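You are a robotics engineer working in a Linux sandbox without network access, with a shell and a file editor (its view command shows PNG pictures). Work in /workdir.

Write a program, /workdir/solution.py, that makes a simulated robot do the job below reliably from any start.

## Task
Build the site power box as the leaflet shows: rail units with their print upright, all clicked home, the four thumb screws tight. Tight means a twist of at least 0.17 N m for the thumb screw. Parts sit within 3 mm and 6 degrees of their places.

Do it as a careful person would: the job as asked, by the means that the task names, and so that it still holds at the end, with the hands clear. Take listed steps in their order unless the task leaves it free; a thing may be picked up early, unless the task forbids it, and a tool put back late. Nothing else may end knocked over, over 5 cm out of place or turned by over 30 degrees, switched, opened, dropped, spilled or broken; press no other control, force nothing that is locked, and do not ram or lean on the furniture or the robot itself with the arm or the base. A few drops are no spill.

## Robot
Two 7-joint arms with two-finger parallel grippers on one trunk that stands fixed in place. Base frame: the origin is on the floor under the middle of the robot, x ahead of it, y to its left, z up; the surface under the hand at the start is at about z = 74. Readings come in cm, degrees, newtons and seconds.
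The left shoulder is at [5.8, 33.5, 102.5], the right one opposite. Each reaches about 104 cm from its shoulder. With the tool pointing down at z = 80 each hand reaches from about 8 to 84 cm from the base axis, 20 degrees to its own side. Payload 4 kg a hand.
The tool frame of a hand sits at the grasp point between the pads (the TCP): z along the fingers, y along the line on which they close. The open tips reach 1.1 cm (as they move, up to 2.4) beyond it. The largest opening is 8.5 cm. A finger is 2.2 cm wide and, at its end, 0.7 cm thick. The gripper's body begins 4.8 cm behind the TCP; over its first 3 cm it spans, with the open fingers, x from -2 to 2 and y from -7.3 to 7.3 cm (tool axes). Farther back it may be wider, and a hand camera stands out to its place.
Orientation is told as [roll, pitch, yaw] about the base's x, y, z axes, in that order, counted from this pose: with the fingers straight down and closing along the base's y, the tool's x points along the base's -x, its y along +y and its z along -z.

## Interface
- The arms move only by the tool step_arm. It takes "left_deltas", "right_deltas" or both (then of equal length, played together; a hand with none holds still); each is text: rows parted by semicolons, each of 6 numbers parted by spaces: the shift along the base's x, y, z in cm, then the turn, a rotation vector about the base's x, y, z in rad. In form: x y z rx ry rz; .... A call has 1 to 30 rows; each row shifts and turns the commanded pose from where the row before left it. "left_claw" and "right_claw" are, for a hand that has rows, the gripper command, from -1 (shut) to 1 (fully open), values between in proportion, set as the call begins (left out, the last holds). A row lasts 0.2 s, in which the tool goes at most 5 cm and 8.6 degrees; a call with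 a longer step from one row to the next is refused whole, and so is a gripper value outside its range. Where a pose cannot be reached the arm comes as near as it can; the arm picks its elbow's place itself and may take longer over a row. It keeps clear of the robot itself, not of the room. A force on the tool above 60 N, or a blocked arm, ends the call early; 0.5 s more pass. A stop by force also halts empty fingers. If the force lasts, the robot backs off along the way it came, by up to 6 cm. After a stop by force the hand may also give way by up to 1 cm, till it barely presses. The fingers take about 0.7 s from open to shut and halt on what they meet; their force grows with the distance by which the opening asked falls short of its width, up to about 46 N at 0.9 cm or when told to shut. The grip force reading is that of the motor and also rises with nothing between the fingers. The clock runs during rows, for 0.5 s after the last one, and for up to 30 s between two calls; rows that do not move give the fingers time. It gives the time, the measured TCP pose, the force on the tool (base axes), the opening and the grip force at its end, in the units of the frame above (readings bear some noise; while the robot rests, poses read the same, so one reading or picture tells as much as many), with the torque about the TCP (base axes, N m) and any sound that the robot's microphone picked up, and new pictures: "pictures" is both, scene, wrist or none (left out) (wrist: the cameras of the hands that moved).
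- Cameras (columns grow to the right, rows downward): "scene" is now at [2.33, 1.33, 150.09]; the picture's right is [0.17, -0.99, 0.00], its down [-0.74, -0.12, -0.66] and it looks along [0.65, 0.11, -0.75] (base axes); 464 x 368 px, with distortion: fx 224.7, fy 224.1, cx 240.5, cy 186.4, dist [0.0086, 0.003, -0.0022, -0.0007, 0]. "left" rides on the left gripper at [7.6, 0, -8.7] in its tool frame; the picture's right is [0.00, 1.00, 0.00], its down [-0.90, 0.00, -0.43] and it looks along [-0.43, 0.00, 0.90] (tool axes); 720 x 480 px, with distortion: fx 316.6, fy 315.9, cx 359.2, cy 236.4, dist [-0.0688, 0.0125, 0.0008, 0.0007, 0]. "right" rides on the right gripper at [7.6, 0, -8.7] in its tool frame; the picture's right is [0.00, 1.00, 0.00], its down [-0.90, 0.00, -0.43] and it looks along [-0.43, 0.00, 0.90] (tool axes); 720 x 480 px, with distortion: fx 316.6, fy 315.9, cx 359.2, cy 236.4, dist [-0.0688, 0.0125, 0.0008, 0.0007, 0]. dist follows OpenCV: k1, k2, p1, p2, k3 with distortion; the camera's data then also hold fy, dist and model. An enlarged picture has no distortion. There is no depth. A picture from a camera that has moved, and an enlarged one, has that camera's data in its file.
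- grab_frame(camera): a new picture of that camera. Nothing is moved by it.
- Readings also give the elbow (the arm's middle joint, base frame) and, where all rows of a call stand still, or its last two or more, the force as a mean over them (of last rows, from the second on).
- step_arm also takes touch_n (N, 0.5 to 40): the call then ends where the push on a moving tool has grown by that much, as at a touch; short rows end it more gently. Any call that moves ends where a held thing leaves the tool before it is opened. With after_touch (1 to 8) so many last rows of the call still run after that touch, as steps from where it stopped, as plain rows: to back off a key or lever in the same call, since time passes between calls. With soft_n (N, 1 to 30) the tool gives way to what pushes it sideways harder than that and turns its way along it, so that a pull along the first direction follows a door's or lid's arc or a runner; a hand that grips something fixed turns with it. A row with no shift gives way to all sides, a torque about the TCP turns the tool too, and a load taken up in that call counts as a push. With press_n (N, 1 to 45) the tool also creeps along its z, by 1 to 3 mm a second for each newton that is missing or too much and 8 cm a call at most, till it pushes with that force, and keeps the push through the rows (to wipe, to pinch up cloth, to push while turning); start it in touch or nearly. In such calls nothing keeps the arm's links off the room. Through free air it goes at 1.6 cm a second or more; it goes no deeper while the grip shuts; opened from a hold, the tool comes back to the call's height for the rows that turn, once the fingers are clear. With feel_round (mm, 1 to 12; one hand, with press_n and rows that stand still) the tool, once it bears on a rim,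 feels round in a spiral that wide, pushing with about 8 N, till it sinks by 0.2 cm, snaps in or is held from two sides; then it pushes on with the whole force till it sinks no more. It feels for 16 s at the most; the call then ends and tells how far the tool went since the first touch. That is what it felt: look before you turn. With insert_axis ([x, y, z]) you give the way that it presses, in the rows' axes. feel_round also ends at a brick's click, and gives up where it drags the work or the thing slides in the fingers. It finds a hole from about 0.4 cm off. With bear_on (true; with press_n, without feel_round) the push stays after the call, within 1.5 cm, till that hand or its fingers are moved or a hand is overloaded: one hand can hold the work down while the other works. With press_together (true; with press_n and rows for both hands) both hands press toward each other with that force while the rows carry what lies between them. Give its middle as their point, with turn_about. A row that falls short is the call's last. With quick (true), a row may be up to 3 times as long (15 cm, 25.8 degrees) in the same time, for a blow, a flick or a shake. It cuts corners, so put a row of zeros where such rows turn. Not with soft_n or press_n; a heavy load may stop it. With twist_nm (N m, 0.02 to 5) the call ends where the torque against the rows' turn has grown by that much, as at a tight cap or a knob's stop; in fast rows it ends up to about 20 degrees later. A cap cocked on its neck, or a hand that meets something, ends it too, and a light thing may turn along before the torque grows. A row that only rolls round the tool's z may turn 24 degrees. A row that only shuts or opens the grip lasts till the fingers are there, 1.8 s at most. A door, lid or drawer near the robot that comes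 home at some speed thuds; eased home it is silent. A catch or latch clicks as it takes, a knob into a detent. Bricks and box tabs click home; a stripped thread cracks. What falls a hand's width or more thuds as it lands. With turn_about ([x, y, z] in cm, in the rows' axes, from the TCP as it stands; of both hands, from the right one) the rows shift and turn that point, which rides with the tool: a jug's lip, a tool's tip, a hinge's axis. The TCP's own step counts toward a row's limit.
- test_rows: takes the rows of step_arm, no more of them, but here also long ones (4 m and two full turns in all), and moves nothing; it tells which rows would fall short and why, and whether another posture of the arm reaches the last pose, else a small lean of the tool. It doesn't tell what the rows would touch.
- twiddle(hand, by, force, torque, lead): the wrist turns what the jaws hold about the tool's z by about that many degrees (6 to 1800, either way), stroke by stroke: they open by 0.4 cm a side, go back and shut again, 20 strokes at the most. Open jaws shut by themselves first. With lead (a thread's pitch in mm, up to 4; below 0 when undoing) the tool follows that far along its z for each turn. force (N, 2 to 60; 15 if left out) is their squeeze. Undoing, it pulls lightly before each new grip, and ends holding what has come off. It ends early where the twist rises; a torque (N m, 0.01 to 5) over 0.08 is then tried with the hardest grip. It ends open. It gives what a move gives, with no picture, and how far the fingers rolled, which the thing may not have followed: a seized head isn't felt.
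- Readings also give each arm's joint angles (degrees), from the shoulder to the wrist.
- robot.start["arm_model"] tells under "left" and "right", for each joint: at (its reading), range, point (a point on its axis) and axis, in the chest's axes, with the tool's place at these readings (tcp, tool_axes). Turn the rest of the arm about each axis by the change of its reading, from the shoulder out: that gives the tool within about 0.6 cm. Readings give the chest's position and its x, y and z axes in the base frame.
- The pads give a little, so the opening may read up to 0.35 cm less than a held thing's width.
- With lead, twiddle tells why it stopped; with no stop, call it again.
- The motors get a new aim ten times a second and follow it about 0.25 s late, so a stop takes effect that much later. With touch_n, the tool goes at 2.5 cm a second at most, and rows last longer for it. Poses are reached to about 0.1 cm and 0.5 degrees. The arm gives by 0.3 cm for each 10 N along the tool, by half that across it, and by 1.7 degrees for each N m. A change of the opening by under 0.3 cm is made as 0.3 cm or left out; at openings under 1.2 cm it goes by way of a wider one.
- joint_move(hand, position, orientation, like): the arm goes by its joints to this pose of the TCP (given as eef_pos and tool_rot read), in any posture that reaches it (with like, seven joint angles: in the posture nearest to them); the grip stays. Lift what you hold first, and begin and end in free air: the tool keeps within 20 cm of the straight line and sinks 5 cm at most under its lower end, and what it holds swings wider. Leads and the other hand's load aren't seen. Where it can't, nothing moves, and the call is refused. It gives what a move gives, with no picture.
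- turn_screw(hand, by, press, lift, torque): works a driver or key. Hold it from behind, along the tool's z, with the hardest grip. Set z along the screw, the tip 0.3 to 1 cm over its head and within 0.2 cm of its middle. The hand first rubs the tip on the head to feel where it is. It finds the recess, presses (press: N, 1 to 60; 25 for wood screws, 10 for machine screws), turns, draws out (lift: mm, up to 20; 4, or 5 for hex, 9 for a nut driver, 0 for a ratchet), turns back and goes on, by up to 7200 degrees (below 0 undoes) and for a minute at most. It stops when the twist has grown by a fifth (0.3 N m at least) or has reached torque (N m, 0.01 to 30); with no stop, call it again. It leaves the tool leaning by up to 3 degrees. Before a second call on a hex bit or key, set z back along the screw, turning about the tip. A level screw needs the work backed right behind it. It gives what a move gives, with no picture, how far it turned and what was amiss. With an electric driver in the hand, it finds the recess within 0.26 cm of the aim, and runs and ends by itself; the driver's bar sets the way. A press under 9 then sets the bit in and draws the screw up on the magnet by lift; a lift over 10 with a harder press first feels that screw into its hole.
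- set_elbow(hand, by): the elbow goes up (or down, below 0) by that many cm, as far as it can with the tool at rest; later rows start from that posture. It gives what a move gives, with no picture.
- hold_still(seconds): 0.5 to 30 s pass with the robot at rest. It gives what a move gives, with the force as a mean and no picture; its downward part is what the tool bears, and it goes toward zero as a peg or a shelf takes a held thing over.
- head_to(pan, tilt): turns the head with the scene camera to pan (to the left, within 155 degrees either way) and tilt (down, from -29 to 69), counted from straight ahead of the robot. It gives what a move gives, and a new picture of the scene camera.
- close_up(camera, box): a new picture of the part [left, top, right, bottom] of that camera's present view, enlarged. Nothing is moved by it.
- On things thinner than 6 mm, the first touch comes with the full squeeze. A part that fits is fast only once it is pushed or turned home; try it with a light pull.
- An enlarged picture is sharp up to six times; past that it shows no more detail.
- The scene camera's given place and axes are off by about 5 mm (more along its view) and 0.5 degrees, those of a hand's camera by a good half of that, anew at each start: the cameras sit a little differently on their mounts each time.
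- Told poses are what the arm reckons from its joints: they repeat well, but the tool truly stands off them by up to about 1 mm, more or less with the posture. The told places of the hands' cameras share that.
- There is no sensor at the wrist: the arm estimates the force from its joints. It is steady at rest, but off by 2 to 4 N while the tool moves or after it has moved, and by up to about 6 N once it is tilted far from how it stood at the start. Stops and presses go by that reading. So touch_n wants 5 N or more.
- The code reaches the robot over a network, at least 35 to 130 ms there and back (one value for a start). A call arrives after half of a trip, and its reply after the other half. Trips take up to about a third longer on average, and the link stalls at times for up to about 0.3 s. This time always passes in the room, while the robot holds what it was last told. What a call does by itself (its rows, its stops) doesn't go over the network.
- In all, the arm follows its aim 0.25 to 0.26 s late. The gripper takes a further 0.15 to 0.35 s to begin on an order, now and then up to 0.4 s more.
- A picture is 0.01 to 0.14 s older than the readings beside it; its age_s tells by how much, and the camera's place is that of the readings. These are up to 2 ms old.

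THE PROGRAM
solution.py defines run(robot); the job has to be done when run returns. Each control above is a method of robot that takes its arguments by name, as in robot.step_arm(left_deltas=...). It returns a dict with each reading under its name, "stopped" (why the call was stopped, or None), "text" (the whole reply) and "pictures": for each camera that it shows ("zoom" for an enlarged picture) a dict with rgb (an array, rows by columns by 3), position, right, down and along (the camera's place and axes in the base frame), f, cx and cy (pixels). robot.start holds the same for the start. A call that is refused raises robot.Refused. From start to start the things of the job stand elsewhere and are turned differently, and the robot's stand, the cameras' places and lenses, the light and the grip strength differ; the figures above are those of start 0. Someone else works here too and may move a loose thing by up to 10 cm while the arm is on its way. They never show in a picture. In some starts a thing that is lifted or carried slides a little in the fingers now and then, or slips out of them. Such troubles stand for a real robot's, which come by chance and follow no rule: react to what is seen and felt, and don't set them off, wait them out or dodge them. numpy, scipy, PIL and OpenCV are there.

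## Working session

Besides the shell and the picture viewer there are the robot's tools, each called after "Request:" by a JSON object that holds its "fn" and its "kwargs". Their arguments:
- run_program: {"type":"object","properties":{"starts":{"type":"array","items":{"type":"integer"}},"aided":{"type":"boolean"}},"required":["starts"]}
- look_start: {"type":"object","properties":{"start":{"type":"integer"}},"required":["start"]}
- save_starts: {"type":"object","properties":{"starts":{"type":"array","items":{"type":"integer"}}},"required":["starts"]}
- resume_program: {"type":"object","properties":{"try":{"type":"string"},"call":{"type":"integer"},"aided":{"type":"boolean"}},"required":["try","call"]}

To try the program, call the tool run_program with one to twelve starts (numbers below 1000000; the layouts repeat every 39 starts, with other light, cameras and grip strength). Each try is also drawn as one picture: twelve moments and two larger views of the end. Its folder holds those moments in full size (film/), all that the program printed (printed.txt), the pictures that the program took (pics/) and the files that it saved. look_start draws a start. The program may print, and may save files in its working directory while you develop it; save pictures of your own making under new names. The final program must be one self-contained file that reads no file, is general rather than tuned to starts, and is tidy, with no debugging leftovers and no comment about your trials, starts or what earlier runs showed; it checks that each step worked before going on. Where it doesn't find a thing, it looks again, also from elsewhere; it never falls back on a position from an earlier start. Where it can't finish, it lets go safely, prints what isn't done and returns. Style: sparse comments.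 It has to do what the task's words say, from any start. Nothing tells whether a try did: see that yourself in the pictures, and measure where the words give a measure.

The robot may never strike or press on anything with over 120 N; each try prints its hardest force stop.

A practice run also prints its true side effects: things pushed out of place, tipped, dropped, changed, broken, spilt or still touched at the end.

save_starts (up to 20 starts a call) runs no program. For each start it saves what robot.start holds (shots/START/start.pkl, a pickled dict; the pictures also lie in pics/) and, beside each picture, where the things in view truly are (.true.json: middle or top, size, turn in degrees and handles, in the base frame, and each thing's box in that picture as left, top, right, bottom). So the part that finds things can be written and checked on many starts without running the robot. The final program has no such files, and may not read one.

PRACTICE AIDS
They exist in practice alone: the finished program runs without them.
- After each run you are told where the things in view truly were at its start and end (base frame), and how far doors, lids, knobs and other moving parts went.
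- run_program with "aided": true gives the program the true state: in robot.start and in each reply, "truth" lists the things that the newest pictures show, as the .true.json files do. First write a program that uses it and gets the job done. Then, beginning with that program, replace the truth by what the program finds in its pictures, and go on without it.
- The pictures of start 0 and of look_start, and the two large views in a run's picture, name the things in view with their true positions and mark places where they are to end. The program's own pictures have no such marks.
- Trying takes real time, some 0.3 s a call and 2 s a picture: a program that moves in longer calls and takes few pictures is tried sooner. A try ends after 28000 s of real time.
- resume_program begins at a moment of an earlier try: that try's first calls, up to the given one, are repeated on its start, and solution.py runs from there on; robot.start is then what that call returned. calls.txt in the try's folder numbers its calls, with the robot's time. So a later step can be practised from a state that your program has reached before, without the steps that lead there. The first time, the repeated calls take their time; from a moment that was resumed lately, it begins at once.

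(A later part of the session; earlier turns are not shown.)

```bash
cd /workdir && cat src/00_head.py src/05_col.py src/10_shape.py src/15_parts.py
```

```text
"""Builds the site power box. Lengths are in cm, angles in degrees, poses are 4x4 matrices."""
import copy
import itertools
from contextlib import contextmanager, suppress
from functools import cached_property, lru_cache
from typing import NamedTuple

import cv2
import numpy as np
from scipy.ndimage import gaussian_filter1d
from scipy.spatial import ConvexHull
from scipy.spatial.transform import Rotation

X, Y, Z = np.eye(3)
DOWN = np.diag([-1.0, 1.0, -1.0])
TABLE_Z = 74.0
TABLE_HALF = np.array([35.0, 65.0])
HANDS = ("left", "right")
WIDEST = 8.52


class Failed(Exception):
    """A step did not work; the caller may look again and retry."""


# ---------------------------------------------------------------- poses

def turn(axis, degrees):
    a = np.radians(np.asarray(degrees, float))
    i, j = {"x": (1, 2), "y": (2, 0), "z": (0, 1)}[axis]
    m = np.zeros(a.shape + (3, 3))
    m[..., 3 - i - j, 3 - i - j] = 1
    m[..., i, i] = m[..., j, j] = np.cos(a)
    m[..., j, i] = np.sin(a)
    m[..., i, j] = -np.sin(a)
    return m


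def pose(position=(0, 0, 0), rotation=np.eye(3)):
    position, rotation = np.asarray(position, float), np.asarray(rotation, float)
    m = np.zeros(np.broadcast_shapes(position.shape[:-1], rotation.shape[:-2]) + (4, 4))
    m[..., :3, :3], m[..., :3, 3], m[..., 3, 3] = rotation, position, 1
    return m


def yawed(degrees):
    return pose(rotation=turn("z", degrees))


def inv(m):
    return np.linalg.inv(m)


def apply(m, points):
    offset = m[..., None, :3, 3] if m.ndim > 2 else m[:3, 3]
    return np.asarray(points, float) @ np.swapaxes(m[..., :3, :3], -1, -2) + offset


def raised(m, by):
    return pose(np.multiply.outer(by, Z)) @ m


def backed(m, by):
    return m @ pose(np.multiply.outer(by, -Z))


def unit(v):
    return v / (np.linalg.norm(v, axis=-1, keepdims=True) + 1e-12)


def rotvec(rotation):
    return Rotation.from_matrix(rotation).as_rotvec()


def spin(vector):
    return Rotation.from_rotvec(vector).as_matrix()


def twist(six):
    return pose(six[:3], spin(six[3:]))


def aligning(a, b):
    """The least turn that takes direction a to direction b."""
    axis = np.cross(a, b)
    if np.linalg.norm(axis) < 1e-6 and a @ b < 0:
        return spin(np.pi * unit(np.cross(a, X if abs(a[0]) < 0.9 else Y)))
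    return spin(unit(axis) * np.arctan2(np.linalg.norm(axis), a @ b))


def angle(a, b):
    trace = np.sum(a[..., :3, :3] * b[..., :3, :3], axis=(-1, -2))
    return np.degrees(np.arccos(np.clip((trace - 1) / 2, -1, 1)))


def distance(a, b):
    return np.linalg.norm(a[..., :3, 3] - b[..., :3, 3], axis=-1)


def heading(m):
    return np.degrees(np.arctan2(m[..., 1, 0], m[..., 0, 0]))


def grid(*axes):
    return np.stack(np.meshgrid(*axes, indexing="ij"), -1).reshape(-1, len(axes))


def spaced(low, high, step):
    return np.linspace(low, high, int(np.ceil((high - low) / step - 1e-6)) + 1)


# ---------------------------------------------------------------- colours

# Each material in deep shade, in dim light and in full light, when the table has the colour TABLE_TINT.
TABLE_TINT = np.array([108.0, 140.0, 133.0])
COLOURS = {
    "table": ((34, 48, 46), (67, 88, 83), (134, 173, 164)),
    "glass": ((56, 73, 73), (74, 93, 93), (141, 173, 173)),
    "white": ((66, 71, 66), (190, 187, 176), (255, 255, 247)),
    "grey": ((47, 51, 50), (122, 124, 122), (190, 190, 187)),
    "slate": ((36, 42, 43), (82, 86, 85), (150, 150, 147)),
    "black": ((8, 8, 8), (15, 15, 15), (90, 86, 81)),
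    "floor": ((55, 55, 52), (92, 90, 86), (238, 230, 212)),
    "steel": ((45, 52, 50), (98, 104, 100), (255, 255, 255)),
    "paper": ((78, 73, 63), (180, 168, 152), (260, 246, 224)),
    "wood": ((45, 40, 24), (195, 168, 125), (265, 235, 182)),
    "copper": ((65, 38, 15), (185, 112, 62), (262, 245, 195)),
    "brass": ((60, 50, 20), (120, 100, 40), (230, 195, 90)),
    "red": ((42, 19, 16), (160, 34, 30), (230, 68, 58)),
    "orange": ((100, 42, 12), (215, 97, 27), (265, 132, 48)),
    "yellow": ((55, 48, 6), (168, 137, 22), (255, 210, 65)),
    "green": ((16, 52, 24), (44, 130, 66), (80, 188, 102)),
    "blue": ((18, 37, 72), (38, 75, 142), (78, 132, 222)),
}
MATERIALS = list(COLOURS)
BLACK = MATERIALS.index("black")
SHINE = np.array([{"copper": 1.8, "brass": 1.5, "steel": 1.4}.get(m, 1) for m in MATERIALS], np.float32)
PALEST = np.array([0.58 if m in ("red", "orange", "yellow", "green", "blue") else 1 for m in MATERIALS], np.float32)


def opponent(rgb):
    """Brightness, warmth and greenness."""
    return rgb @ np.array([[1 / 3, 1, -0.5], [1 / 3, 0, 1], [1 / 3, -1, -0.5]], np.float32)


SHADES = opponent(np.array(list(COLOURS.values()), np.float32))
HUES = np.array([[np.interp(np.arange(256), np.r_[0, s[:, 0]], np.r_[0, s[:, k]]) for k in (1, 2)] for s in SHADES], np.float32)


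def likeness(colour, material, lit=True):
    """How well opponent colours suit a material, from 0 to 1; lit surfaces face upward, and a sheen makes them paler."""
    light = colour[..., 0]
    level = np.clip(light, 0, 255).astype(int)
    warm, green = HUES[material, 0, level], HUES[material, 1, level]
    strength = (colour[..., 1] * warm + 4 * colour[..., 2] * green) / (warm ** 2 + 4 * green ** 2 + 1)
    strength = np.clip(strength, PALEST[material], 1)
    warm, green = warm * strength, green * strength
    vivid, very_green = np.abs(warm), np.maximum(np.abs(green) - 14, 0)
    low = np.where(lit, SHADES[material, 1, 0], SHADES[material, 0, 0])
    mirroring = np.where(np.equal(material, BLACK) & np.logical_not(lit), np.clip((60 - light) / 15, 0, 1), 0)
    errors = [(light - np.clip(light, low, SHADES[material, 2, 0] / np.sqrt(strength))) / (5 + 0.1 * light + 0.12 * vivid + 0.2 * very_green),
              (colour[..., 1] - warm) / (7 + 0.04 * light + 0.14 * vivid + 10 * mirroring),
              (colour[..., 2] - green) / (2.6 + 0.012 * light + 0.035 * vivid + 0.17 * very_green + 3 * mirroring)]
    return np.exp(-sum(e ** 2 for e in errors) / 2 / SHINE[material] ** 2)
# ---------------------------------------------------------------- shapes

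def span(v):
    return (-v, v) if np.isscalar(v) else sorted(v)


def block(material, x, y, z, top=0.0, bottom=0.0):
    """A box with bevelled top or bottom edges; a single number means minus to plus."""
    (x0, x1), (y0, y1) = span(x), span(y)
    levels = [(z[0], bottom), (z[0] + bottom, 0), (z[1] - top, 0), (z[1], top)]
    return material, np.array([(a, b, h) for h, k in levels for a in (x0 + k, x1 - k) for b in (y0 + k, y1 - k)])


def drum(material, profile, x=0.0, y=0.0, sides=24):
    """A turned solid from (height, radius) pairs."""
    a = np.arange(sides) * 2 * np.pi / sides
    return material, np.array([(x + r * c, y + r * s, h) for h, r in profile for c, s in zip(np.cos(a), np.sin(a))])


def disc(material, radius, height, x=0.0, y=0.0):
    return drum(material, [(height - 0.05, radius), (height + 0.01, radius)], x, y, sides=12)


def slab(material, x, y, profile):
    """A plate with rounded corners of the given (height, radius) profile."""
    radius = max(r for _, r in profile)
    return material, np.vstack([drum(material, profile, a, b, 12)[1] for a in span(x - radius) for b in span(y - radius)])


def moved(solid, by):
    return solid[0], apply(by, solid[1])


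class Shape:
    """A union of convex solids; those without a material are holes."""

    def __init__(self, solids):
        self.solids, planes, owners, edges, faces = [], [], [], [], []
        for index, (material, points) in enumerate(solids):
            hull = ConvexHull(points)
            own, face = np.unique(hull.equations.round(5) + 0.0, axis=0, return_inverse=True)
            face = face.ravel()
            for i, k in zip(*np.nonzero(face[:, None] < face[hull.neighbors])):
                edges.append(points[np.delete(hull.simplices[i], k)])
                faces.append((len(planes) + face[i], len(planes) + face[hull.neighbors[i, k]]))
            planes += list(own)
            owners += [index] * len(own)
            self.solids.append(points[hull.vertices])
        self.planes, self.owner = np.array(planes, np.float32), np.array(owners)
        self.edges, self.faces = np.array(edges), np.array(faces)
        self.first = np.searchsorted(self.owner, np.arange(len(solids)))
        self.material = np.array([MATERIALS.index(m) if m else -1 for m, _ in solids])
        self.hollow = self.material < 0
        self.sharp = np.sum(self.planes[self.faces[:, 0], :3] * self.planes[self.faces[:, 1], :3], 1) < 0.8
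        points = np.vstack([p for m, p in solids if m])
        self.corners = points[ConvexHull(points).vertices]
        self.centre = (points.min(0) + points.max(0)) / 2
        self.radius = np.linalg.norm(points - self.centre, axis=1).max()

    def clearance(self, points):
        """Roughly how far points lie outside the shape."""
        heights = (self.planes[:, :3] @ np.float32(part).T + self.planes[:, 3:] for part in np.array_split(points, len(points) // 4000 + 1))
        return np.concatenate([np.maximum.reduceat(part, self.first)[~self.hollow].min(0) for part in heights])

    def cast(self, eye, targets):
        """Along rays from the eye: depth (1 at the target), material and surface normal."""
        height = -(self.planes[:, :3] @ eye.astype(np.float32) + self.planes[:, 3])
        slope = self.planes[:, :3] @ (targets - eye).T.astype(np.float32)
        slope[np.abs(slope) < 1e-9] = 1e-9
        t = height[:, None] / slope
        enter = np.maximum.reduceat(np.where(slope < 0, t, -1e9), self.first)
        leave = np.minimum.reduceat(np.where(slope > 0, t, 1e9), self.first)
        for h in np.flatnonzero(self.hollow):
            inside = (enter >= enter[h]) & (enter < leave[h]) & ~self.hollow[:, None]
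            enter = np.where(inside, leave[h], enter)
        enter = np.where((enter < leave) & (enter > 0) & ~self.hollow[:, None], enter, np.inf)
        solid, depth = enter.argmin(0), enter.min(0)
        sign = np.where(self.hollow[self.owner], -1, 1)[:, None]
        plane = ((t == depth) & (slope * sign < 0)).argmax(0)
        return depth, self.material[solid], (self.planes[:, :3] * sign)[plane]

    @lru_cache(64)
    def surface(self, count):
        """About count points spread over the outside, with their materials and normals."""
        random, found = np.random.default_rng(0), []
        for direction in unit(random.normal(size=(40, 3))):
            eye, targets = self.centre + 50 * self.radius * direction, self.centre + self.radius * random.uniform(-1, 1, (count, 3))
            depth, material, normal = self.cast(eye, targets)
            hit = np.isfinite(depth)
            found.append((eye + depth[hit, None] * (targets[hit] - eye), material[hit], normal[hit]))
        points, material, normal = map(np.concatenate, zip(*found))
        chosen = random.permutation(len(points))[:count]
        return np.float32(points[chosen]), material[chosen], np.float32(normal[chosen])

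    def outline(self, eye, spacing):
        """Points on the edges that may show from the eye, with their directions."""
        facing = (self.planes[:, :3] @ eye + self.planes[:, 3] > 0)[self.faces]
        hollow = self.hollow[self.owner[self.faces[:, 0]]]
        chosen = np.flatnonzero(np.where(hollow, self.sharp, (facing[:, 0] != facing[:, 1]) | (facing[:, 0] & self.sharp)))
        start, along = self.edges[chosen, 0], self.edges[chosen, 1] - self.edges[chosen, 0]
        counts = (np.linalg.norm(along, axis=1) / spacing + chosen * 0.618 % 1).astype(int)
        edge = np.repeat(np.arange(len(chosen)), counts)
        share = (np.arange(len(edge)) - np.repeat(counts.cumsum() - counts, counts) + 0.5) / counts[edge]
        return start[edge] + share[:, None] * along[edge], unit(along[edge])


def cast(parts, eye, targets):
    """What rays meet first among (shape, pose) pairs and the table: depth, material, normal, part index."""
    rays = targets - eye
    depth = (TABLE_Z - eye[2]) / np.minimum(rays[:, 2], -1e-6)
    material, owner, normal = np.zeros(len(rays), int), np.full(len(rays), -1), np.tile(Z, (len(rays), 1))
    for index, (shape, at) in enumerate(parts):
        near = np.flatnonzero(np.linalg.norm(np.cross(unit(rays), apply(at, shape.centre) - eye), axis=1) < shape.radius)
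        if len(near):
            d, m, n = shape.cast(apply(inv(at), eye), apply(inv(at), targets[near]))
            hit = d < depth[near]
            near = near[hit]
            depth[near], material[near], normal[near], owner[near] = d[hit], m[hit], n[hit] @ at[:3, :3].T, index
    return depth, material, normal, owner


# ---------------------------------------------------------------- the parts

BOTH = (-1, 1)
FLOOR, RIM = 0.6, 5.4
RIBS = -11.7 + np.r_[0, 4, 8 + 2.2 * np.arange(8)]
RAIL_Y, POCKET_Y, BUSBAR_Y = 4.2, -5.4, -0.7
POCKETS = (-7.6, 0, 7.6)
SCREW_HEAD, SCREW_SINK, SCREW_TRAVEL, SCREW_TURN = 2.2, 0.8, 0.6, 2160
BOSSES = [(13.3 * a, 8.0 * b) for a, b in ((-1, -1), (1, 1), (1, -1), (-1, 1))]


def case_solids():
    wall = (FLOOR, RIM)
    solids = [block("black", 14.5, (8.83 * k, 9.2 * k), wall) for k in BOTH]
    solids += [block("black", (-14.5, -14.13), (1.4 * k, 9.2 * k), wall) for k in BOTH]
    solids += [block("black", (14.13, 14.5), 9.2, wall), block("black", (-14.5, -14.13), 1.4, (FLOOR, 2.0))]
    solids += [block("floor", 14.5, 9.2, (0, FLOOR)), block("steel", 11.7, (RAIL_Y - 1.72, RAIL_Y + 1.72), (FLOOR, 1.1))]
    solids += [drum("black", [(FLOOR, 0.8), (RIM, 0.8)], x, y, 16) for x, y in BOSSES]
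    solids += [block("black", (x - 0.15, x + 0.15), (RAIL_Y - 2.4, RAIL_Y + 2.4), (FLOOR, 1.65), top=0.08) for x in RIBS]
    for x, k in itertools.product(POCKETS, BOTH):
        solids += [block("black", (x + 2.05 * k, x + 2.35 * k), (POCKET_Y - 2.05, POCKET_Y + 2.05), (FLOOR, 1.58), top=0.08),
                   block("black", (x - 2.35, x + 2.35), (POCKET_Y + 1.75 * k, POCKET_Y + 2.05 * k), (FLOOR, 1.58), top=0.08)]
    for k in BOTH:
        solids.append(block("black", (7.62 * k, 7.88 * k), (BUSBAR_Y - 0.8, BUSBAR_Y + 0.8), (FLOOR, 1.97)))
        solids += [block("black", (6.4 * k, 7.7 * k), (BUSBAR_Y + 0.55 * j, BUSBAR_Y + 0.8 * j), (FLOOR, 1.97)) for j in BOTH]
    return solids


def cover_solids():
    through = (0.49, 0.91)
    solids = [slab("yellow", 14.5, 9.2, [(0.5, 0.7), (0.9, 0.7)]), block(None, 11.65, (RAIL_Y - 2.37, RAIL_Y + 2.37), through)]
    solids += [drum(None, [(z, 2.31) for z in through], x, POCKET_Y) for x in POCKETS]
    solids += [disc("black", 0.37, 0.9, x, y) for x, y in BOSSES]
    solids.append(block("black", 4.9, (-1.77, -0.43), (3.1, 4.3), top=0.12, bottom=0.12))
    for k in BOTH:
        solids += [block("black", (4.0 * k, 4.9 * k), (-1.7, -0.5), (0.9, 3.3)), block("black", 10, (8.5 * k, 8.78 * k), (0, 0.5)),
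                   block("yellow", (12.26 * k, 12.56 * k), (RAIL_Y - 1.5, RAIL_Y + 1.5), (0.9, 1.4))]
        solids += [block("yellow", (7.5 * k, 10 * k), (RAIL_Y + 2.77 * j, RAIL_Y + 3.07 * j), (0.9, 1.4)) for j in BOTH]
    return solids


def unit_solids(colour, half, lever=None, dot=None):
    solids = [block(colour, half, 4, (0.55, 4.4)), block(colour, half, 2.25, (4.4, 6), top=0.15)]
    solids += [block(colour, half, (1.8 * k, 4 * k), (0, 0.55), bottom=0.17) for k in BOTH]
    if lever:
        return solids + [block(lever, half - 0.3, (-1.17, -0.32), (6, 6.8), top=0.1)]
    return solids + [drum(dot, [(6, 0.38), (6.08, 0.33)], y=-0.8, sides=12)]


def outlet_solids(colour):
    return [drum(colour, [(4.6, 2.18), (7.55, 2.18), (7.8, 1.98)], sides=32),
            slab(colour, 2.7, 2.7, [(4.05, 0.17), (4.13, 0.25), (4.52, 0.25), (4.6, 0.17)]),
            block("slate", 2, 1.7, (0, 4.05), bottom=0.2), disc("black", 0.36, 7.8, y=-0.86),
            *[disc("black", 0.26, 7.8, 0.77 * k, 0.47) for k in BOTH]]


def gland_solids():
    solids = [block("white", 0.25, 1.34, (0, 3.4))]
    for k in BOTH:
        outward = pose((0, 0, 1.7), turn("y", 90 * k))
        solids += [block("white", (0.25 * k, 0.6 * k), 1.9, (0, 3.4)), moved(disc("black", 0.6, 1.7), outward),
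                   moved(drum("white", [(0.6, 1.3), (1.4, 1.3), (1.7, 1.0)], sides=6), outward)]
    return solids


def busbar_solids():
    return [block("copper", 7.2, 0.34, (1.8, 2.7)), block("black", 7.5, 0.5, (0, 1.8))]


def screw_solids():
    return [drum("steel", [(2.4, 0.95), (2.55, 1.1), (3.65, 1.1), (3.8, 0.95)]),
            drum("steel", [(1.4, 0.66), (2.4, 0.66)], sides=16), drum("steel", [(0, 0.25), (1.4, 0.25)], sides=12)]


def leaflet_solids():
    sheet = np.array([(x, y, z) for x in span(21) for y, z in ((0, 0), (14, 26.6), (14.3, 26.6), (0.3, 0))])
    return [("paper", sheet), block("floor", 21, (0.3, 19), (0, 0.2))]


def strip_solids():
    return [block("wood", 8.45, 1.4, (0, 1.6))]


class Hold(NamedTuple):
    """Two opposite faces, across the y axis of a frame in the part, and the leans about y from which to take them."""
    width: float
    x: float
    z: tuple
    frame: np.ndarray = np.eye(4)
    leans: tuple = (0, 45)
    cost: float = 0.0


class Kind:
    """A sort of thing: its shape, how it may lie, the turns that leave its outline alike or all of it the same, and its holds."""

    def __init__(self, name, solids, lying=(), alike=(0,), same=(0,), holds=(), spare=(), colour=None, plainness=1.0):
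        self.name, self.solids, self.lying, self.holds, self.spare, self.plainness = name, solids, lying, holds, spare, plainness
        self.alike, self.same, self.unmarked = yawed(alike), yawed(same), len(alike) <= len(same)
        self.colour = MATERIALS.index(colour or solids[0][0])
        self.marks = [MATERIALS.index(solids[-1][0])]

    @cached_property
    def shape(self):
        return Shape(self.solids)

    @cached_property
    def rests(self):
        """Poses on the table, upright first, with the middle over the origin."""
        return np.array([self.lowered(pose(rotation=turn(*way))) for way in [("x", 0), *self.lying]])

    @property
    def usual_rests(self):
        """A screw does not stand on its tip, and seldom lies tipped down onto it."""
        return self.rests[1:3] if self is SCREW else self.rests

    def lowered(self, at):
        """A pose turned alike, with the middle over the origin and the lowest corner on the table."""
        x, y, _ = at[:3, :3] @ self.shape.centre
        return pose((-x, -y, TABLE_Z - (self.shape.corners @ at[2, :3]).min()), at[:3, :3])

    def at_rest(self, at):
        return angle(self.settled(at), at) < 7 and abs(apply(self.settled(at), self.shape.centre) - apply(at, self.shape.centre))[2] < 0.45

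    def settled(self, at):
        """The nearest pose in which it rests on the table."""
        rests = (self.rests[:, None] @ self.alike[:2]).reshape(-1, 4, 4)
        rest = rests[np.argmax(rests[:, 2, :3] @ at[2, :3])]
        relative = at[:3, :3] @ rest[:3, :3].T
        degrees = np.degrees(np.arctan2(relative[1, 0] - relative[0, 1], relative[0, 0] + relative[1, 1]))
        return pose(apply(at, self.shape.centre) * (1, 1, 0), turn("z", degrees)) @ rest


def rail_unit(name, colour, half, **mark):
    ends = [pose((0, 0, 2.2), turn("x", 90 * k)) for k in BOTH]
    holds = [Hold(4.5, half, (4.4, 5.85), leans=(0, 90)), Hold(8.0, half, (1.5, 4.4), leans=(30, 135), cost=3.5),
             *[Hold(4.4, half, (2.35, 3.85), end, (45, 135), 1.0) for end in ends]]
    spare = [*[Hold(4.4, half, (2.35, 3.85), end, (0, 30), 1.0) for end in ends], *[Hold(2 * half, 2, (1.5, 4), end @ yawed(90)) for end in ends],
             Hold(2 * half, 2.25, (3.5, 6), yawed(90), cost=1.0), Hold(2 * half, 4, (-3, -0.55), pose(rotation=DOWN) @ yawed(90))]
    return Kind(name, unit_solids(colour, half, **mark), [("y", 90)], (0, 180), holds=holds, spare=spare)


def outlet(name, colour):
    holds, spare = [Hold(4.36, 0.4, (4.6, 7.55), yawed(d), (0, 30 if d % 90 else 90)) for d in range(0, 180, 30)], []
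    for width, half, frame in ((3.4, 2, yawed(0)), (4, 1.7, yawed(90))):
        holds.append(Hold(width, half, (1.2, 4.0), frame, (75, 135), 0.5))
        spare += [Hold(width, half, (-2.5, 0), frame @ pose(rotation=DOWN), (0, 30)), Hold(5.4, 2.4, (4.05, 4.6), frame, (45, 135), 2.0)]
    return Kind(name, outlet_solids(colour), [("y", 80), ("x", 76)], (0, 180, 90, 270), holds=holds, spare=spare)


def lengthwise(askew):
    """A hold on the two ends of a screw that lies too near a wall for the fingers to pass beside it."""
    frame = pose((0, 0, 1.9), turn("y", -90)) @ yawed(90 + askew) @ pose((askew / 60, -0.13 * bool(askew), 0))
    return Hold(4.0 if askew else 3.8, 0.3, (-0.5, -0.25), frame, cost=abs(askew) / 10)


CASE = Kind("case", case_solids(), colour="floor")
LEAFLET = Kind("leaflet", leaflet_solids(), plainness=0.6)
STRIP = Kind("screw holder", strip_solids(), alike=(0, 180), same=(0, 180))
GLAND = Kind("cable gland", gland_solids(), alike=(0, 180), same=(0, 180),
             holds=[Hold(3.4, 0.8, (0.9, 2.5), yawed(90))],
             spare=[Hold(3.4, 0.8, (0.9, 2.5), yawed(90), (60, 135)), Hold(3.8, 0.6, (0.2, 3.2), leans=(0, 135), cost=1.0)])
BUSBAR = Kind("busbar", busbar_solids(), [("x", 90)], (0, 180), (0, 180),
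              [Hold(1.0, 7, (0.2, 1.8)), Hold(0.68, 7, (1.8, 2.7), cost=1.0)],
              [Hold(2.75, 7, (-0.4, 0.4), pose((0, 0, 1.35), turn("x", 90 * k)), (0, 0), 2.0) for k in BOTH], plainness=0.75)
MAIN = rail_unit("main switch", "red", 1.8, lever="black")
TRIP = rail_unit("earth leakage trip", "grey", 1.8, lever="blue")
SURGE = rail_unit("surge arrester", "orange", 0.9, dot="green")
LAMP = rail_unit("supply lamp", "black", 0.9, dot="red")
BREAKER = rail_unit("circuit breaker", "white", 0.9, lever="black")
NEUTRAL = rail_unit("neutral block", "blue", 0.9, dot="brass")
EARTH = rail_unit("earth block", "green", 0.9, dot="brass")
RAIL_UNITS = [MAIN, TRIP, SURGE, LAMP, BREAKER, BREAKER, BREAKER, NEUTRAL, EARTH]
YELLOW_OUTLET, BLUE_OUTLET = outlet("yellow outlet", "yellow"), outlet("blue outlet", "blue")
OUTLETS = [YELLOW_OUTLET, BLUE_OUTLET, BLUE_OUTLET]
COVER = Kind("cover", cover_solids(), holds=[Hold(1.34, 3.5, (3.2, 4.2), pose((0, -1.1, 0)))])
SCREW = Kind("thumb screw", screw_solids(), [("y", 90), ("y", 180), ("y", 72)], same=range(0, 360, 30), plainness=0.8,
             holds=[Hold(SCREW_HEAD, 0.35, (2.5, 3.7), yawed(d), (0, 30 if d else 135)) for d in range(0, 180, 30)],
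             spare=[lengthwise(d) for d in (0, 8, -8, 16, -16, 28, -28)])
WINDOW = Kind("window", [block("glass", 12.2, 2.7, (0, 2.4))], alike=(0, 180), same=(0, 180), holds=[Hold(5.4, 11, (0.2, 2.4))],
              plainness=0.8)

# The leaflet's order, with each part's place in the case.
STEPS = [(GLAND, (-14.315, 0, 2.0)), (BUSBAR, (0, BUSBAR_Y, FLOOR)),
         *[(kind, (x, RAIL_Y, FLOOR)) for kind, x in zip(RAIL_UNITS, (RIBS[1:] + RIBS[:-1]) / 2)],
         *[(kind, (x, POCKET_Y, FLOOR)) for kind, x in zip(OUTLETS, POCKETS)],
         (COVER, (0, 0, RIM - 0.5)), *[(SCREW, (x, y, RIM - 1.0)) for x, y in BOSSES], (WINDOW, (0, RAIL_Y, RIM + 0.4))]


class Thing:
    """One thing. It is astray when it does not simply rest on the table, and lost when it has no pose."""

    def __init__(self, kind, at=None):
        self.kind, self.pose, self.seated, self.oriented = kind, at, [], kind.unmarked
        self.former = self.last = None
        self.astray, self.trust, self.handled, self.shunned = False, 1, 0, []

    def put(self, at):
        self.pose = min(at @ self.kind.same, key=lambda twin: twin[2, 0]) if self.astray else self.kind.settled(at)

    def copy(self, at):
        twin = copy.copy(self)
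        twin.pose = at
        return twin

    @property
    def parts(self):
        return [(self.kind.shape, self.pose)] + [(kind.shape, self.pose @ seat) for kind, seat in self.seated]

    @property
    def centre(self):
        return apply(self.pose, self.kind.shape.centre)

    @property
    def footprint(self):
        return cv2.convexHull(np.float32(apply(self.pose, self.kind.shape.corners)[:, :2]))

    def overlaps(self, other):
        a, b = self.footprint, other.footprint + np.float32([0.013, 0.007])
        return cv2.intersectConvexConvex(a, b)[0] > 0.25 * min(cv2.contourArea(a), cv2.contourArea(b))


def fingertip(gap):
    """How far the tips reach beyond the tool's origin."""
    return np.sqrt(5.75 ** 2 - (gap / 2 - 0.57) ** 2) - 3.3


def hand_boxes(shut, opening):
    """The room that the gripper takes between two gaps, in its tool frame: fingertips, links and body."""
    tip, root, inner, outer = fingertip(shut), fingertip(opening), shut / 2, opening / 2
    tips = [box for k in BOTH for box in ((1.1, (k * inner, k * (outer + 0.7)), (root - 3.75, tip)),
                                          (0.75, (k * outer, k * (outer + 1.3)), (root - 3.9, tip - 0.65)))]
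    links = [(1.6, (k * (inner + 0.2), k * (outer + 3.3)), (root - 6, tip - 3.8)) for k in BOTH] + [(2, 6.1 + 0.16 * opening, (-9.5, -4.8))]
    body = [(3.8, 3.8, (-20, -10)), ((-5.4, -3), 1.6, (-12, -8.2)), ((3.5, 9.8), 1.6, (-12, -8.2)),
            ((3.5, 8), 4.7, (-17, -14)), (4.8, 4.8, (-36, -20))]
    return tips, links, body


def box_points(boxes, step):
    """Points over the faces of boxes."""
    found = []
    for box in boxes:
        points = grid(*[spaced(*span(side), step) for side in box])
        found.append(points[((points == points.min(0)) | (points == points.max(0))).any(1)])
    return np.vstack(found)


@lru_cache(64)
def finger_shape(gap):
    tips, links, _ = hand_boxes(gap, gap)
    return Shape([block("black", *[np.add(span(side), (-0.1, 0.1)) for side in box]) for box in tips + links])
```

```bash
cd /workdir && cat src/20_sight.py
```

```text
# ---------------------------------------------------------------- seeing

def camera_pose(shot):
    u, _, v = np.linalg.svd(np.c_[shot["right"], shot["down"], shot["along"]])
    return pose(shot["position"], u @ v)


class Camera:
    """What has been learned about a hand's camera: its error on the mount and its colour balance."""

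    def __init__(self):
        self.correction, self.gain = np.eye(4), np.ones(3, np.float32)

    def balance(self, pictures):
        pixels = np.vstack([p.rgb[::4, ::4].reshape(-1, 3) for p in pictures]) + 1.0
        hue = np.log(pixels[:, 1:] / pixels[:, :1])
        chosen = (hue[:, 0] > 0.12) & (hue[:, 0] < 0.7) & (np.abs(hue[:, 0] - hue[:, 1] - 0.08) < 0.25) & (pixels[:, 1] > 60)
        for _ in range(3):
            chosen = (np.linalg.norm(hue - np.median(hue[chosen], 0), axis=1) < 0.12) & (pixels[:, 1] > 60)
        self.gain = (TABLE_TINT / np.median(pixels[chosen], 0)).astype(np.float32)


class Picture:
    def __init__(self, shot, camera, tool, gap, shadow=0.25):
        self.rgb, self.camera, self.told, self.shadow = np.asarray(shot["rgb"]), camera, camera_pose(shot), shadow
        self.focal, self.middle = shot["f"], np.array([shot["cx"], shot["cy"]])
        self.size = np.array(self.rgb.shape[1::-1])
        self.fingers = (finger_shape(round(gap, 1)), tool)

    @cached_property
    def colours(self):
        return opponent(np.where(self.rgb.min(-1, keepdims=True) > 245, 255, self.rgb * self.camera.gain).astype(np.float32))

    @property
    def pose(self):
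        return self.told @ self.camera.correction

    @property
    def eye(self):
        return self.pose[:3, 3]

    def project(self, points):
        local = (points - self.eye) @ self.pose[:3, :3]
        return local[..., :2] / np.maximum(local[..., 2:], 1.0) * self.focal + self.middle

    def shows(self, points, margin=6):
        pixels = self.project(points)
        return np.all((pixels > margin) & (pixels < self.size - margin), -1) & ((points - self.eye) @ self.pose[:3, 2] > 4)

    def rays(self, pixels):
        return np.c_[(pixels - self.middle) / self.focal, np.ones(len(pixels))] @ self.pose[:3, :3].T

    def on_level(self, pixels, z):
        rays = self.rays(pixels)
        return self.eye + rays * ((z - self.eye[2]) / np.minimum(rays[:, 2:], -0.05))

    def sample(self, pixels):
        pixels = np.float32(pixels)
        return cv2.remap(self.colours, pixels[..., 0], pixels[..., 1], cv2.INTER_LINEAR, borderMode=cv2.BORDER_REPLICATE)

    def suits(self, colour, material, normal, ray):
        """How well colours suit surfaces, allowing for the hand's shadow; glancing or downward faces may mirror anything."""
        mirroring = np.clip(np.maximum(0.45 - np.abs(np.sum(normal * unit(ray), -1)), -0.2 - normal[..., 2]) / 0.2, 0, 1) * (material > 0)
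        plain = np.maximum(likeness(colour, material, normal[..., 2] > 0.75), self.shadow * likeness(colour, material, False))
        return np.maximum(plain, 0.3 * mirroring)

    def paint(self, image, shape, at, scale, offset=0.0, values=None):
        """Draws a shape into a scaled image, low solids first."""
        solids = [apply(at, points) for points in shape.solids]
        for k in np.argsort([points[:, 2].max() for points in solids]):
            corners = cv2.convexHull(np.int32((((self.project(solids[k]) + 0.5) * scale - 0.5) - offset) * 8))
            cv2.fillConvexPoly(image, corners, int(shape.material[k] + 1 if values is None else values[k]), shift=3)


class Edges:
    """Points on the edges of a thing as a picture should show them, each with the nearby edges that it does show."""

    def __init__(self, thing, others, picture, reach):
        self.picture, eye, own = picture, picture.eye, thing.parts
        spacing = max(4 * np.linalg.norm(thing.centre - eye) / picture.focal, thing.kind.shape.radius / 45)
        found = [(at, *shape.outline(apply(inv(at), eye), spacing)) for shape, at in own]
        points = np.vstack([apply(at, p) for at, p, _ in found])
        along = np.vstack([d @ at[:3, :3].T for at, _, d in found])
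        shown = picture.shows(points)
        points, along = points[shown], along[shown]
        across = unit(np.cross(along, points - eye))
        far = np.linalg.norm(points - eye, axis=1)
        aside = across * (1.5 * far / picture.focal)[:, None]
        sides = cast(own + others + [picture.fingers], eye, np.vstack([points - aside, points + aside]))
        depth, material, normal, owner = [v.reshape(2, len(points), *v.shape[1:]) for v in sides]
        mine = (owner >= 0) & (owner < len(own))
        crease = mine.all(0) & (material[0] == material[1])
        keep = (mine.any(0) & (depth.max(0) > 1 - 0.15 / far) & (mine | (depth > 1 - 0.15 / far)).all(0)
                & np.where(crease, np.sum(normal[0] * normal[1], 1) < 0.6, material[0] != material[1]))
        keep &= ~(crease & (material[0] == BLACK))
        self.points, self.crease, self.count = points[keep], crease[keep], int(keep.sum())
        self.pixel = np.median(far) / picture.focal if self.count else 1.0
        if self.count:
            self.match(along[keep], across[keep], material[:, keep], normal[:, keep], mine[:, keep], reach)

    def match(self, along, across, material, facing, mine, reach):
        picture, pixels = self.picture, self.picture.project(self.points)
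        tangent = unit(picture.project(self.points + 0.01 * along) - pixels)
        normal = tangent[:, ::-1] * (1, -1)
        normal *= np.sign(np.sum(normal * (picture.project(self.points + 0.01 * across) - pixels), 1))[:, None]
        self.slope = np.stack([np.sum((picture.project(self.points + 0.001 * e) - pixels) * normal, 1) for e in np.eye(3)], 1) * 1000
        half = int(np.clip(reach / self.pixel, 3, 70)) + 5
        steps = np.arange(-half, half + 1)
        line = pixels[:, None] + steps[:, None] * normal[:, None]
        profile = np.mean([picture.sample(line + k * tangent[:, None]) for k in (-2.4, -1.2, 0, 1.2, 2.4)], 0)
        rise = np.linalg.norm(gaussian_filter1d(profile, 1.1, axis=1, order=1) * (1, 0.55, 1.3), axis=-1)
        colours, rays = gaussian_filter1d(profile, 0.8, axis=1), (self.points - picture.eye)[:, None]
        suits = [picture.suits(colours, m[:, None], n[:, None], rays) for m, n in zip(material, facing)]
        sides = []
        for k, shift in ((0, 1), (1, -1)):
            expected, opposite = [np.maximum(np.roll(suits[j], 2 * shift, 1), np.roll(suits[j], 4 * shift, 1)) for j in (k, 1 - k)]
            sides.append(np.where(mine[k][:, None], 0.1 + 0.9 * expected, np.maximum(expected, 0.6 - 0.5 * opposite)))
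        weight = np.sqrt(sides[0] * sides[1]) ** 1.5 * np.clip((rise - 0.7) / (rise + 2), 0, 1)
        weight[(rise <= np.roll(rise, 1, 1)) | (rise < np.roll(rise, -1, 1)) | (np.abs(steps) > half - 4)] = 0
        best = np.argsort(-weight, axis=1)[:, :5]
        before, peak, after = [np.take_along_axis(np.roll(rise, k, 1), best, 1) for k in (1, 0, -1)]
        self.offsets = steps[best] + np.clip(0.5 * (before - after) / np.minimum(before - 2 * peak + after, -1e-6), -0.5, 0.5)
        self.weights = np.take_along_axis(weight, best, 1) * np.where(self.crease, 0.3, 1)[:, None]

    def jacobian(self, frame):
        return np.c_[self.slope @ frame[:3, :3], np.cross(self.points - frame[:3, 3], self.slope) @ frame[:3, :3]]

    def pull(self, shift, blur):
        """For each point: where the picture wants it, and how firmly."""
        blur = max(blur / self.pixel, 0.7)
        shares = self.weights * np.exp(-((self.offsets - shift[:, None]) / blur) ** 2 / 2)
        total = shares.sum(1)
        firmness = total / (total + 0.15) / blur ** 2 / max(2.0, self.count / 60)
        return np.sum(shares * self.offsets, 1) / (total + 1e-9), firmness

    def support(self, slack=0.06):
        """The share of the outline that the picture bears out, and the number of points tried."""
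        if not self.count or self.crease.all():
            return 0.0, 0
        near = self.weights * np.exp(-(self.offsets / max(slack / self.pixel, 1.3)) ** 2 / 2)
        return float(np.mean(np.minimum(near.max(1)[~self.crease] / 0.3, 1))), int(np.sum(~self.crease))


ON_TABLE = np.r_[2, 2, 0.004, np.radians([0.03, 0.03, 15])]
ANYHOW = np.r_[0.8, 0.8, 0.8, np.radians([12, 12, 12])]
NUDGED = ON_TABLE * (0.25, 0.25, 1, 1, 1, 0.4)
IN_HAND = np.r_[0.12, 0.05, 0.1, np.radians([0.4, 0.8, 0.4])]
SLID = IN_HAND * (2, 1, 4, 1, 7, 1)
SLIDES = [pose((0, 0, out), turn("y", degrees)) for out in (0, 0.8) for degrees in (0, -12, 12, -25, 25, -40, 40)]
ROUGH, FINE = (0.6, 0.3, 0.14, 0.06, 0.03), (0.25, 0.1, 0.04, 0.02)


def fit(thing, pictures, others, spread=ON_TABLE, frame=None, blurs=ROUGH):
    """Moves a thing to where the pictures show its edges, as far as the spread about the frame allows."""
    start, state = thing.pose, np.zeros(6)
    frame = pose(thing.centre) if frame is None else frame
    for blur in blurs:
        views = [e for e in (Edges(thing, others, p, 2.5 * blur) for p in pictures) if e.count]
        jacobians, step = [e.jacobian(frame @ pose(state[:3])) for e in views], np.zeros(6)
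        for sharpening in (1, 1, 0.8, 0.8, 0.6, 0.6):
            stiffness, force = np.diag(spread ** -2.0), -state / spread ** 2
            for e, j in zip(views, jacobians):
                wanted, firmness = e.pull(j @ step, blur * sharpening)
                stiffness, force = stiffness + j.T @ (j * firmness[:, None]), force + j.T @ (firmness * wanted)
            step = np.linalg.solve(stiffness, force)
        state += step
        thing.pose = frame @ twist(state) @ inv(frame) @ start


def support(thing, pictures, others, slack=0.06):
    shares, counts = np.array([Edges(thing, others, p, 3 * slack).support(slack) for p in pictures]).T
    return shares @ counts / max(counts.sum(), 1), int(counts.sum())


def covering(thing, picture, count, border=0.0):
    """About count pixels over a thing's box in a picture, and the area that each stands for."""
    corners = picture.project(apply(thing.pose, thing.kind.shape.corners))
    low, high = corners.min(0) - border * np.ptp(corners, axis=0), corners.max(0) + border * np.ptp(corners, axis=0)
    step = np.sqrt(np.prod(high - low) / count)
    return grid(*[np.arange(a, b, step) for a, b in zip(low, high)]), (step * np.linalg.norm(thing.centre - picture.eye) / picture.focal) ** 2


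def compare(thing, others, picture, pixels):
    """At each pixel: the material expected, how well the colour suits it, and whether the thing itself should show."""
    rays = picture.rays(pixels)
    _, material, normal, owner = cast(thing.parts + others + [picture.fingers], picture.eye, picture.eye + 20 * rays)
    inside = np.all((pixels > 3) & (pixels < picture.size - 4), -1)
    suits = picture.suits(picture.sample(pixels[None])[0], material, normal, rays)
    return material, suits * inside, inside & (owner >= 0) & (owner < len(thing.parts))


def exposure(thing, picture, others):
    """The share of a thing that a picture should show."""
    if not picture.shows(apply(thing.pose, thing.kind.shape.corners), -100).any():
        return 0.0
    pixels, _ = covering(thing, picture, 300)
    whole = cast(thing.parts, picture.eye, picture.eye + 20 * picture.rays(pixels))[3] >= 0
    return compare(thing, others, picture, pixels)[2].sum() / max(whole.sum(), 1)


def judge(thing, pictures, others, slack=0.1):
    """How well outline and colours in the pictures bear out a thing's pose, from 0 to 1."""
    found = [compare(thing, others, p, covering(thing, p, 400)[0]) for p in pictures]
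    suits = np.concatenate([np.minimum(suits[shown] / 0.4, 1) for _, suits, shown in found])
    return support(thing, pictures, others, slack)[0] * np.sqrt(suits.sum() / max(len(suits), 1))


def refit(thing, pictures, others, near, far, frame=None, changes=(np.eye(4),)):
    """Fits within the near spread; if that is doubtful and a wider fit from a changed pose is clearly better, takes that."""
    def explained(candidate):
        return sum(np.minimum(compare(candidate, others, p, around)[1], 0.4).mean() for p, around in zip(pictures, pixels)) / 0.4

    start, frame = thing.pose, pose(thing.centre) if frame is None else frame
    fit(thing, pictures, others, near, frame, FINE)
    merit = judge(thing, pictures, others)
    if merit < 0.82:
        pixels = [covering(thing, p, 1500, 0.2)[0] for p in pictures]
        best = merit + 3 * explained(thing) + 0.15
        for change in changes:
            trial = thing.copy(frame @ change @ inv(frame) @ start)
            fit(trial, pictures, others, far, frame)
            found = judge(trial, pictures, others)
            if found > max(merit, 0.5) and (score := found + 3 * explained(trial)) > best:
                thing.pose, best, merit = trial.pose, score, found
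    return merit


def orient(thing, pictures, others):
    """Turns a thing to the one of its lookalike poses whose lever, dot or holes show; tells whether one clearly does."""
    if thing.kind.unmarked:
        return True
    twins = [thing.copy(thing.pose @ by) for by in thing.kind.alike]
    scores = np.zeros(len(twins))
    for picture in pictures:
        pixels, area = covering(thing, picture, 6000)
        materials, suits, _ = map(np.array, zip(*[compare(twin, others, picture, pixels) for twin in twins]))
        marks = np.isin(materials, thing.kind.marks).any(0) & (materials != materials[0]).any(0)
        scores += np.minimum(suits[:, marks] / 0.4, 1).sum(1) * area
    clear = bool(scores.max() - np.sort(scores)[-2] > 0.15)
    if clear:
        thing.pose = twins[scores.argmax()].pose
    return clear


def calibrate(pictures, things, others):
    """Finds the cameras' errors on their mounts from several views of things on the table."""
    cameras = list(dict.fromkeys(p.camera for p in pictures))
    mount_error, arm_error = np.r_[[0.35] * 3, [0.006] * 3], np.r_[[0.04] * 3, [0.0006] * 3]
    unknowns = cameras + pictures + things
    spread = np.concatenate([mount_error] * len(cameras) + [arm_error] * len(pictures) + [ON_TABLE] * len(things))
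    starts = [c.correction for c in cameras] + [p.told for p in pictures] + [t.pose for t in things]
    frames, state = {t: pose(t.centre) for t in things}, np.zeros(len(spread))
    for blur in (0.7, 0.45, 0.25, 0.12, 0.06, 0.03):
        views, step = [], np.zeros(len(spread))
        for picture, thing in itertools.product(pictures, things):
            if picture.shows(thing.centre, -100):
                e = Edges(thing, others + [part for t in things if t is not thing for part in t.parts], picture, 2.5 * blur)
                if e.count:
                    columns = np.concatenate([6 * unknowns.index(u) + np.arange(6) for u in (picture.camera, picture, thing)])
                    views.append((e, columns, np.c_[-np.tile(e.jacobian(picture.pose), 2), e.jacobian(frames[thing])]))
        for sharpening in (1, 1, 0.8, 0.6):
            stiffness, force = np.diag(spread ** -2.0), -state / spread ** 2
            for e, columns, j in views:
                wanted, firmness = e.pull(j @ step[columns], blur * sharpening)
                stiffness[np.ix_(columns, columns)] += j.T @ (j * firmness[:, None])
                force[columns] += j.T @ (firmness * wanted)
            step = np.linalg.solve(stiffness, force)
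        state += step
        for unknown, start, six in zip(unknowns, starts, state.reshape(-1, 6)):
            if unknown in cameras:
                unknown.correction = start @ twist(six)
            elif unknown in pictures:
                unknown.told = start @ twist(six)
            else:
                unknown.pose = unknown.kind.settled(frames[unknown] @ twist(six) @ inv(frames[unknown]) @ start)


class Search:
    """Matches a kind's outline and colours against the parts of a picture that nothing known explains."""

    def __init__(self, kind, picture, known, table):
        self.kind, self.picture, shape = kind, picture, kind.shape
        self.cell = max(0.16, shape.radius / 32)
        self.scale = min(1.0, (picture.eye[2] - TABLE_Z) / picture.focal / self.cell)
        colours = cv2.resize(picture.colours, None, fx=self.scale, fy=self.scale, interpolation=cv2.INTER_AREA)
        taken = np.zeros(colours.shape[:2], np.uint8)
        for other, at in known + [picture.fingers]:
            if picture.shows(apply(at, other.corners), -300).any():
                layer = np.zeros_like(taken)
                picture.paint(layer, other, at, self.scale)
                taken |= layer
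        pixels = grid(np.arange(taken.shape[0]), np.arange(taken.shape[1]))[:, ::-1]
        self.places = picture.on_level((pixels + 0.5) / self.scale - 0.5, TABLE_Z + min(shape.centre[2], 2)).reshape(*taken.shape, 3)
        self.free = free = (taken == 0) & np.all(np.abs(self.places[..., :2] - table) < TABLE_HALF - 0.3, -1)
        self.bare = bare = likeness(colours, 0, False)
        self.materials = list(dict.fromkeys([kind.colour, *shape.material[~shape.hollow]]))
        suits = [np.maximum(likeness(colours, m), 0.6 * likeness(colours, m, False)) for m in self.materials]
        suits = [s ** 4 / (s ** 3 + bare ** 3 + 1e-9) for s in suits]
        self.gains = [np.float32((1.25 * s - 0.25 - 0.7 * bare * (1 - s)) * free) for s in suits]
        self.own = np.float32(suits[0] * free)

    def spots(self, count=4):
        """Likely middles, as (amount of the kind's colour, cell)."""
        size = max(self.kind.shape.radius * 0.35, 0.6) / self.cell
        amount = cv2.GaussianBlur(self.own, (0, 0), size, borderType=cv2.BORDER_CONSTANT)
        rows, columns = np.nonzero((amount >= cv2.dilate(amount, np.ones((int(size) * 2 + 1,) * 2))) & (amount > 0.04))
        return sorted(((amount[r, c], (r, c)) for r, c in zip(rows, columns)), reverse=True)[:count]

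    def best(self, cell):
        """The best pose near a cell for each way of lying, as (score, pose)."""
        picture, shape, results = self.picture, self.kind.shape, []
        room = int(shape.radius * 0.75 / self.cell) + 3
        ring = np.ones((2 * int(0.6 / self.cell + 1) + 1,) * 2, np.uint8)
        for rest in self.kind.usual_rests:
            turns = spaced(0, 360, min(15, 50 / shape.radius + 1))[:-1]
            level = apply(rest, shape.centre)[2]
            middle = picture.on_level((np.array([cell[::-1]]) + 0.5) / self.scale - 0.5, level)[0]
            poses = pose(middle * (1, 1, 0), turn("z", turns)) @ rest
            pixels = (picture.project(apply(poses, shape.corners)).reshape(-1, 2) + 0.5) * self.scale - 0.5
            low = np.maximum(pixels.min(0), -200).astype(int) - len(ring)
            width, height = np.minimum(pixels.max(0), np.add(self.own.shape[::-1], 200)).astype(int) + len(ring) - low
            shift = np.float32([[1, 0, room - low[0]], [0, 1, room - low[1]]])
            windows = [cv2.warpAffine(g, shift, (width + 2 * room, height + 2 * room)) for g in self.gains + [self.own]]
            trials = []
            for at in poses:
                labels = np.zeros((height, width), np.uint8)
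                picture.paint(labels, shape, at, self.scale, low)
                body = np.uint8(labels > 0)
                masks = [labels == m + 1 for m in self.materials] + [-0.7 * (cv2.dilate(body, ring) - body)]
                scores = sum(cv2.matchTemplate(w, np.float32(m), cv2.TM_CCORR) for w, m in zip(windows, masks))
                _, score, _, place = cv2.minMaxLoc(scores)
                there = picture.on_level(picture.project(middle)[None] + np.subtract(place, room) / self.scale, level)[0]
                trials.append((score * self.cell ** 2, pose(there - middle) @ at))
            results.append(max(trials, key=lambda trial: trial[0]))
        return results


class Evidence:
    """For each pixel of some pictures: how much better a kind's materials explain it than the things known."""
    STEP = 4

    def __init__(self, kind, pictures, known, table):
        self.kind, self.pictures, self.maps = kind, pictures, []
        for picture in pictures:
            size = picture.size // self.STEP
            colours = cv2.resize(picture.colours[:size[1] * self.STEP, :size[0] * self.STEP], tuple(size), interpolation=cv2.INTER_AREA)
            rays = picture.rays((grid(np.arange(size[1]), np.arange(size[0]))[:, ::-1] + 0.5) * self.STEP - 0.5)
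            chunks = [cast(known + [picture.fingers], picture.eye, picture.eye + 20 * part) for part in np.array_split(rays, 8)]
            depth, material, normal, owner = [np.concatenate(v).reshape(*size[::-1], *v[0].shape[1:]) for v in zip(*chunks)]
            rays = rays.reshape(normal.shape)
            beyond = (owner < 0) & np.any(np.abs((picture.eye + 20 * depth[..., None] * rays)[..., :2] - table) > TABLE_HALF - 0.4, -1)
            brightest = np.full(len(MATERIALS), 255.0)
            for m in np.unique(material[material != BLACK]):
                brightest[m] = 1.1 * np.percentile(colours[material == m, 0], 75)
            usual = 0
            for shift in ((0, 0), (0, 1), (0, -1), (1, 0), (-1, 0)):
                m, n = np.roll(material, shift, (0, 1)), np.roll(normal, shift, (0, 1))
                glare = np.maximum(colours[..., 0] / brightest[m] - 1, 0) / 0.12
                usual = np.maximum(usual, picture.suits(colours, m, n, rays) * np.exp(-glare ** 2 / 2))
            usual = np.maximum(usual, beyond * likeness(colours, MATERIALS.index("steel"), False))
            gains = np.zeros((len(MATERIALS), *size[::-1]), np.float32)
            for m in set(kind.shape.material) - {-1}:
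                gains[m] = np.log((np.maximum(likeness(colours, m), 0.6 * likeness(colours, m, False)) + 0.1) / (usual + 0.1))
            self.maps.append((gains, np.float32(20 * depth)))

    def lookup(self, picture, points, depth):
        """The cells of points in a picture, and whether nothing known hides them there."""
        local = apply(np.float32(inv(picture.pose)), points).astype(np.float32)
        cells = (local[..., :2] / np.maximum(local[..., 2:], 1) * picture.focal + picture.middle + 0.5) / self.STEP
        columns, rows = [np.clip(cells[..., k], 0, depth.shape[1 - k] - 1).astype(int) for k in (0, 1)]
        return rows, columns, (np.abs(cells[..., 0] - columns) < 1) & (np.abs(cells[..., 1] - rows) < 1) & (local[..., 2] < depth[rows, columns] + 0.6)

    def scores(self, poses, count=250):
        points, material, normal = self.kind.shape.surface(count)
        placed, total = apply(poses, points), 0
        for picture, (gains, depth) in zip(self.pictures, self.maps):
            rows, columns, shown = self.lookup(picture, placed, depth)
            facing = unit(apply(inv(poses), picture.eye[None])[:, 0] - self.kind.shape.centre) @ normal.T
            total += np.mean(gains[material, rows, columns] * shown * np.maximum(facing, 0), 1)
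        return total

    def spots(self, around, relief, count):
        """The places near a point at which most of the kind's colour goes unexplained, as (amount, place)."""
        amounts, shape = 0, self.kind.shape
        places = around + grid(spaced(-24, 24, 0.6), spaced(-24, 24, 0.6), [0])
        places[:, 2] = relief.under(places, 0) + min(shape.centre[2], 2)
        for picture, (gains, depth) in zip(self.pictures, self.maps):
            size = 0.4 * shape.radius * picture.focal / self.STEP / np.linalg.norm(places.mean(0) - picture.eye)
            rows, columns, shown = self.lookup(picture, places, depth)
            amounts += np.sqrt(cv2.GaussianBlur(np.maximum(gains[self.kind.colour], 0), (0, 0), size)[rows, columns] * shown)
        amounts *= np.exp(-(np.linalg.norm((places - around)[:, :2], axis=1) / 32) ** 2)
        for _ in range(count):
            yield amounts.max() / len(self.pictures), (best := places[amounts.argmax()])
            amounts *= np.linalg.norm(places - best, axis=1) > 1.3 * shape.radius

    def poses(self, spot, relief):
        """Likely poses near a spot, as (score, pose): some with any turn, and one for each side that may be down."""
        sides = np.concatenate([turn("x", (0, 90, 180, 270)), turn("y", (90, 270))])
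        found = self.breed(spot, relief, Rotation.random(3000, 0).as_matrix(), np.ones(3), 40, 4)
        return found + [best for side in sides for best in self.breed(spot, relief, turn("z", np.arange(0, 360, 0.7)) @ side, (0.2, 0.2, 1), 8, 1)]

    def breed(self, spot, relief, turns, freedom, width, count):
        """Improves poses that rest on the relief by random changes, keeping unlike ones."""
        shape, random = self.kind.shape, np.random.default_rng(0)
        middles = spot + 0.25 * shape.radius * random.normal(size=(len(turns), 3))
        points = apply(pose(middles - turns @ shape.centre, turns), shape.surface(250)[0])
        middles[:, 2] += np.percentile(relief.under(points, 0) - points[..., 2], 97, axis=1)
        for spread in (0.3, 0.25, 0.2, 0.15, 0.1, 0.07, 0.05, 0):
            poses = pose(middles - turns @ shape.centre, turns)
            points = apply(poses, shape.surface(250)[0])
            sunk = relief.under(points, 0) - points[..., 2]
            scores = self.scores(poses) - 2 * np.clip(sunk - 0.3, 0, 1).mean(1) - 0.1 * np.maximum(-0.3 - sunk.max(1), 0)
            kept, open_ = [], np.ones(len(poses), bool)
            while len(kept) < (width if spread else count) and open_.any():
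                kept.append(k := np.flatnonzero(open_)[scores[open_].argmax()])
                open_ &= (np.linalg.norm(middles - middles[k], axis=1) > (spread or 0.3) * shape.radius) | (angle(turns, turns[k]) > (100 * spread or 25))
            parents = np.r_[kept, np.repeat(kept, np.linspace(40, 10, len(kept)).astype(int))]
            steps = spread * random.normal(size=(2, len(parents), 3)) * (np.arange(len(parents)) >= len(kept))[:, None]
            turns, middles = spin(steps[0] * freedom) @ turns[parents], middles[parents] + 0.4 * shape.radius * steps[1]
        return list(zip(scores[kept], poses[kept]))
```

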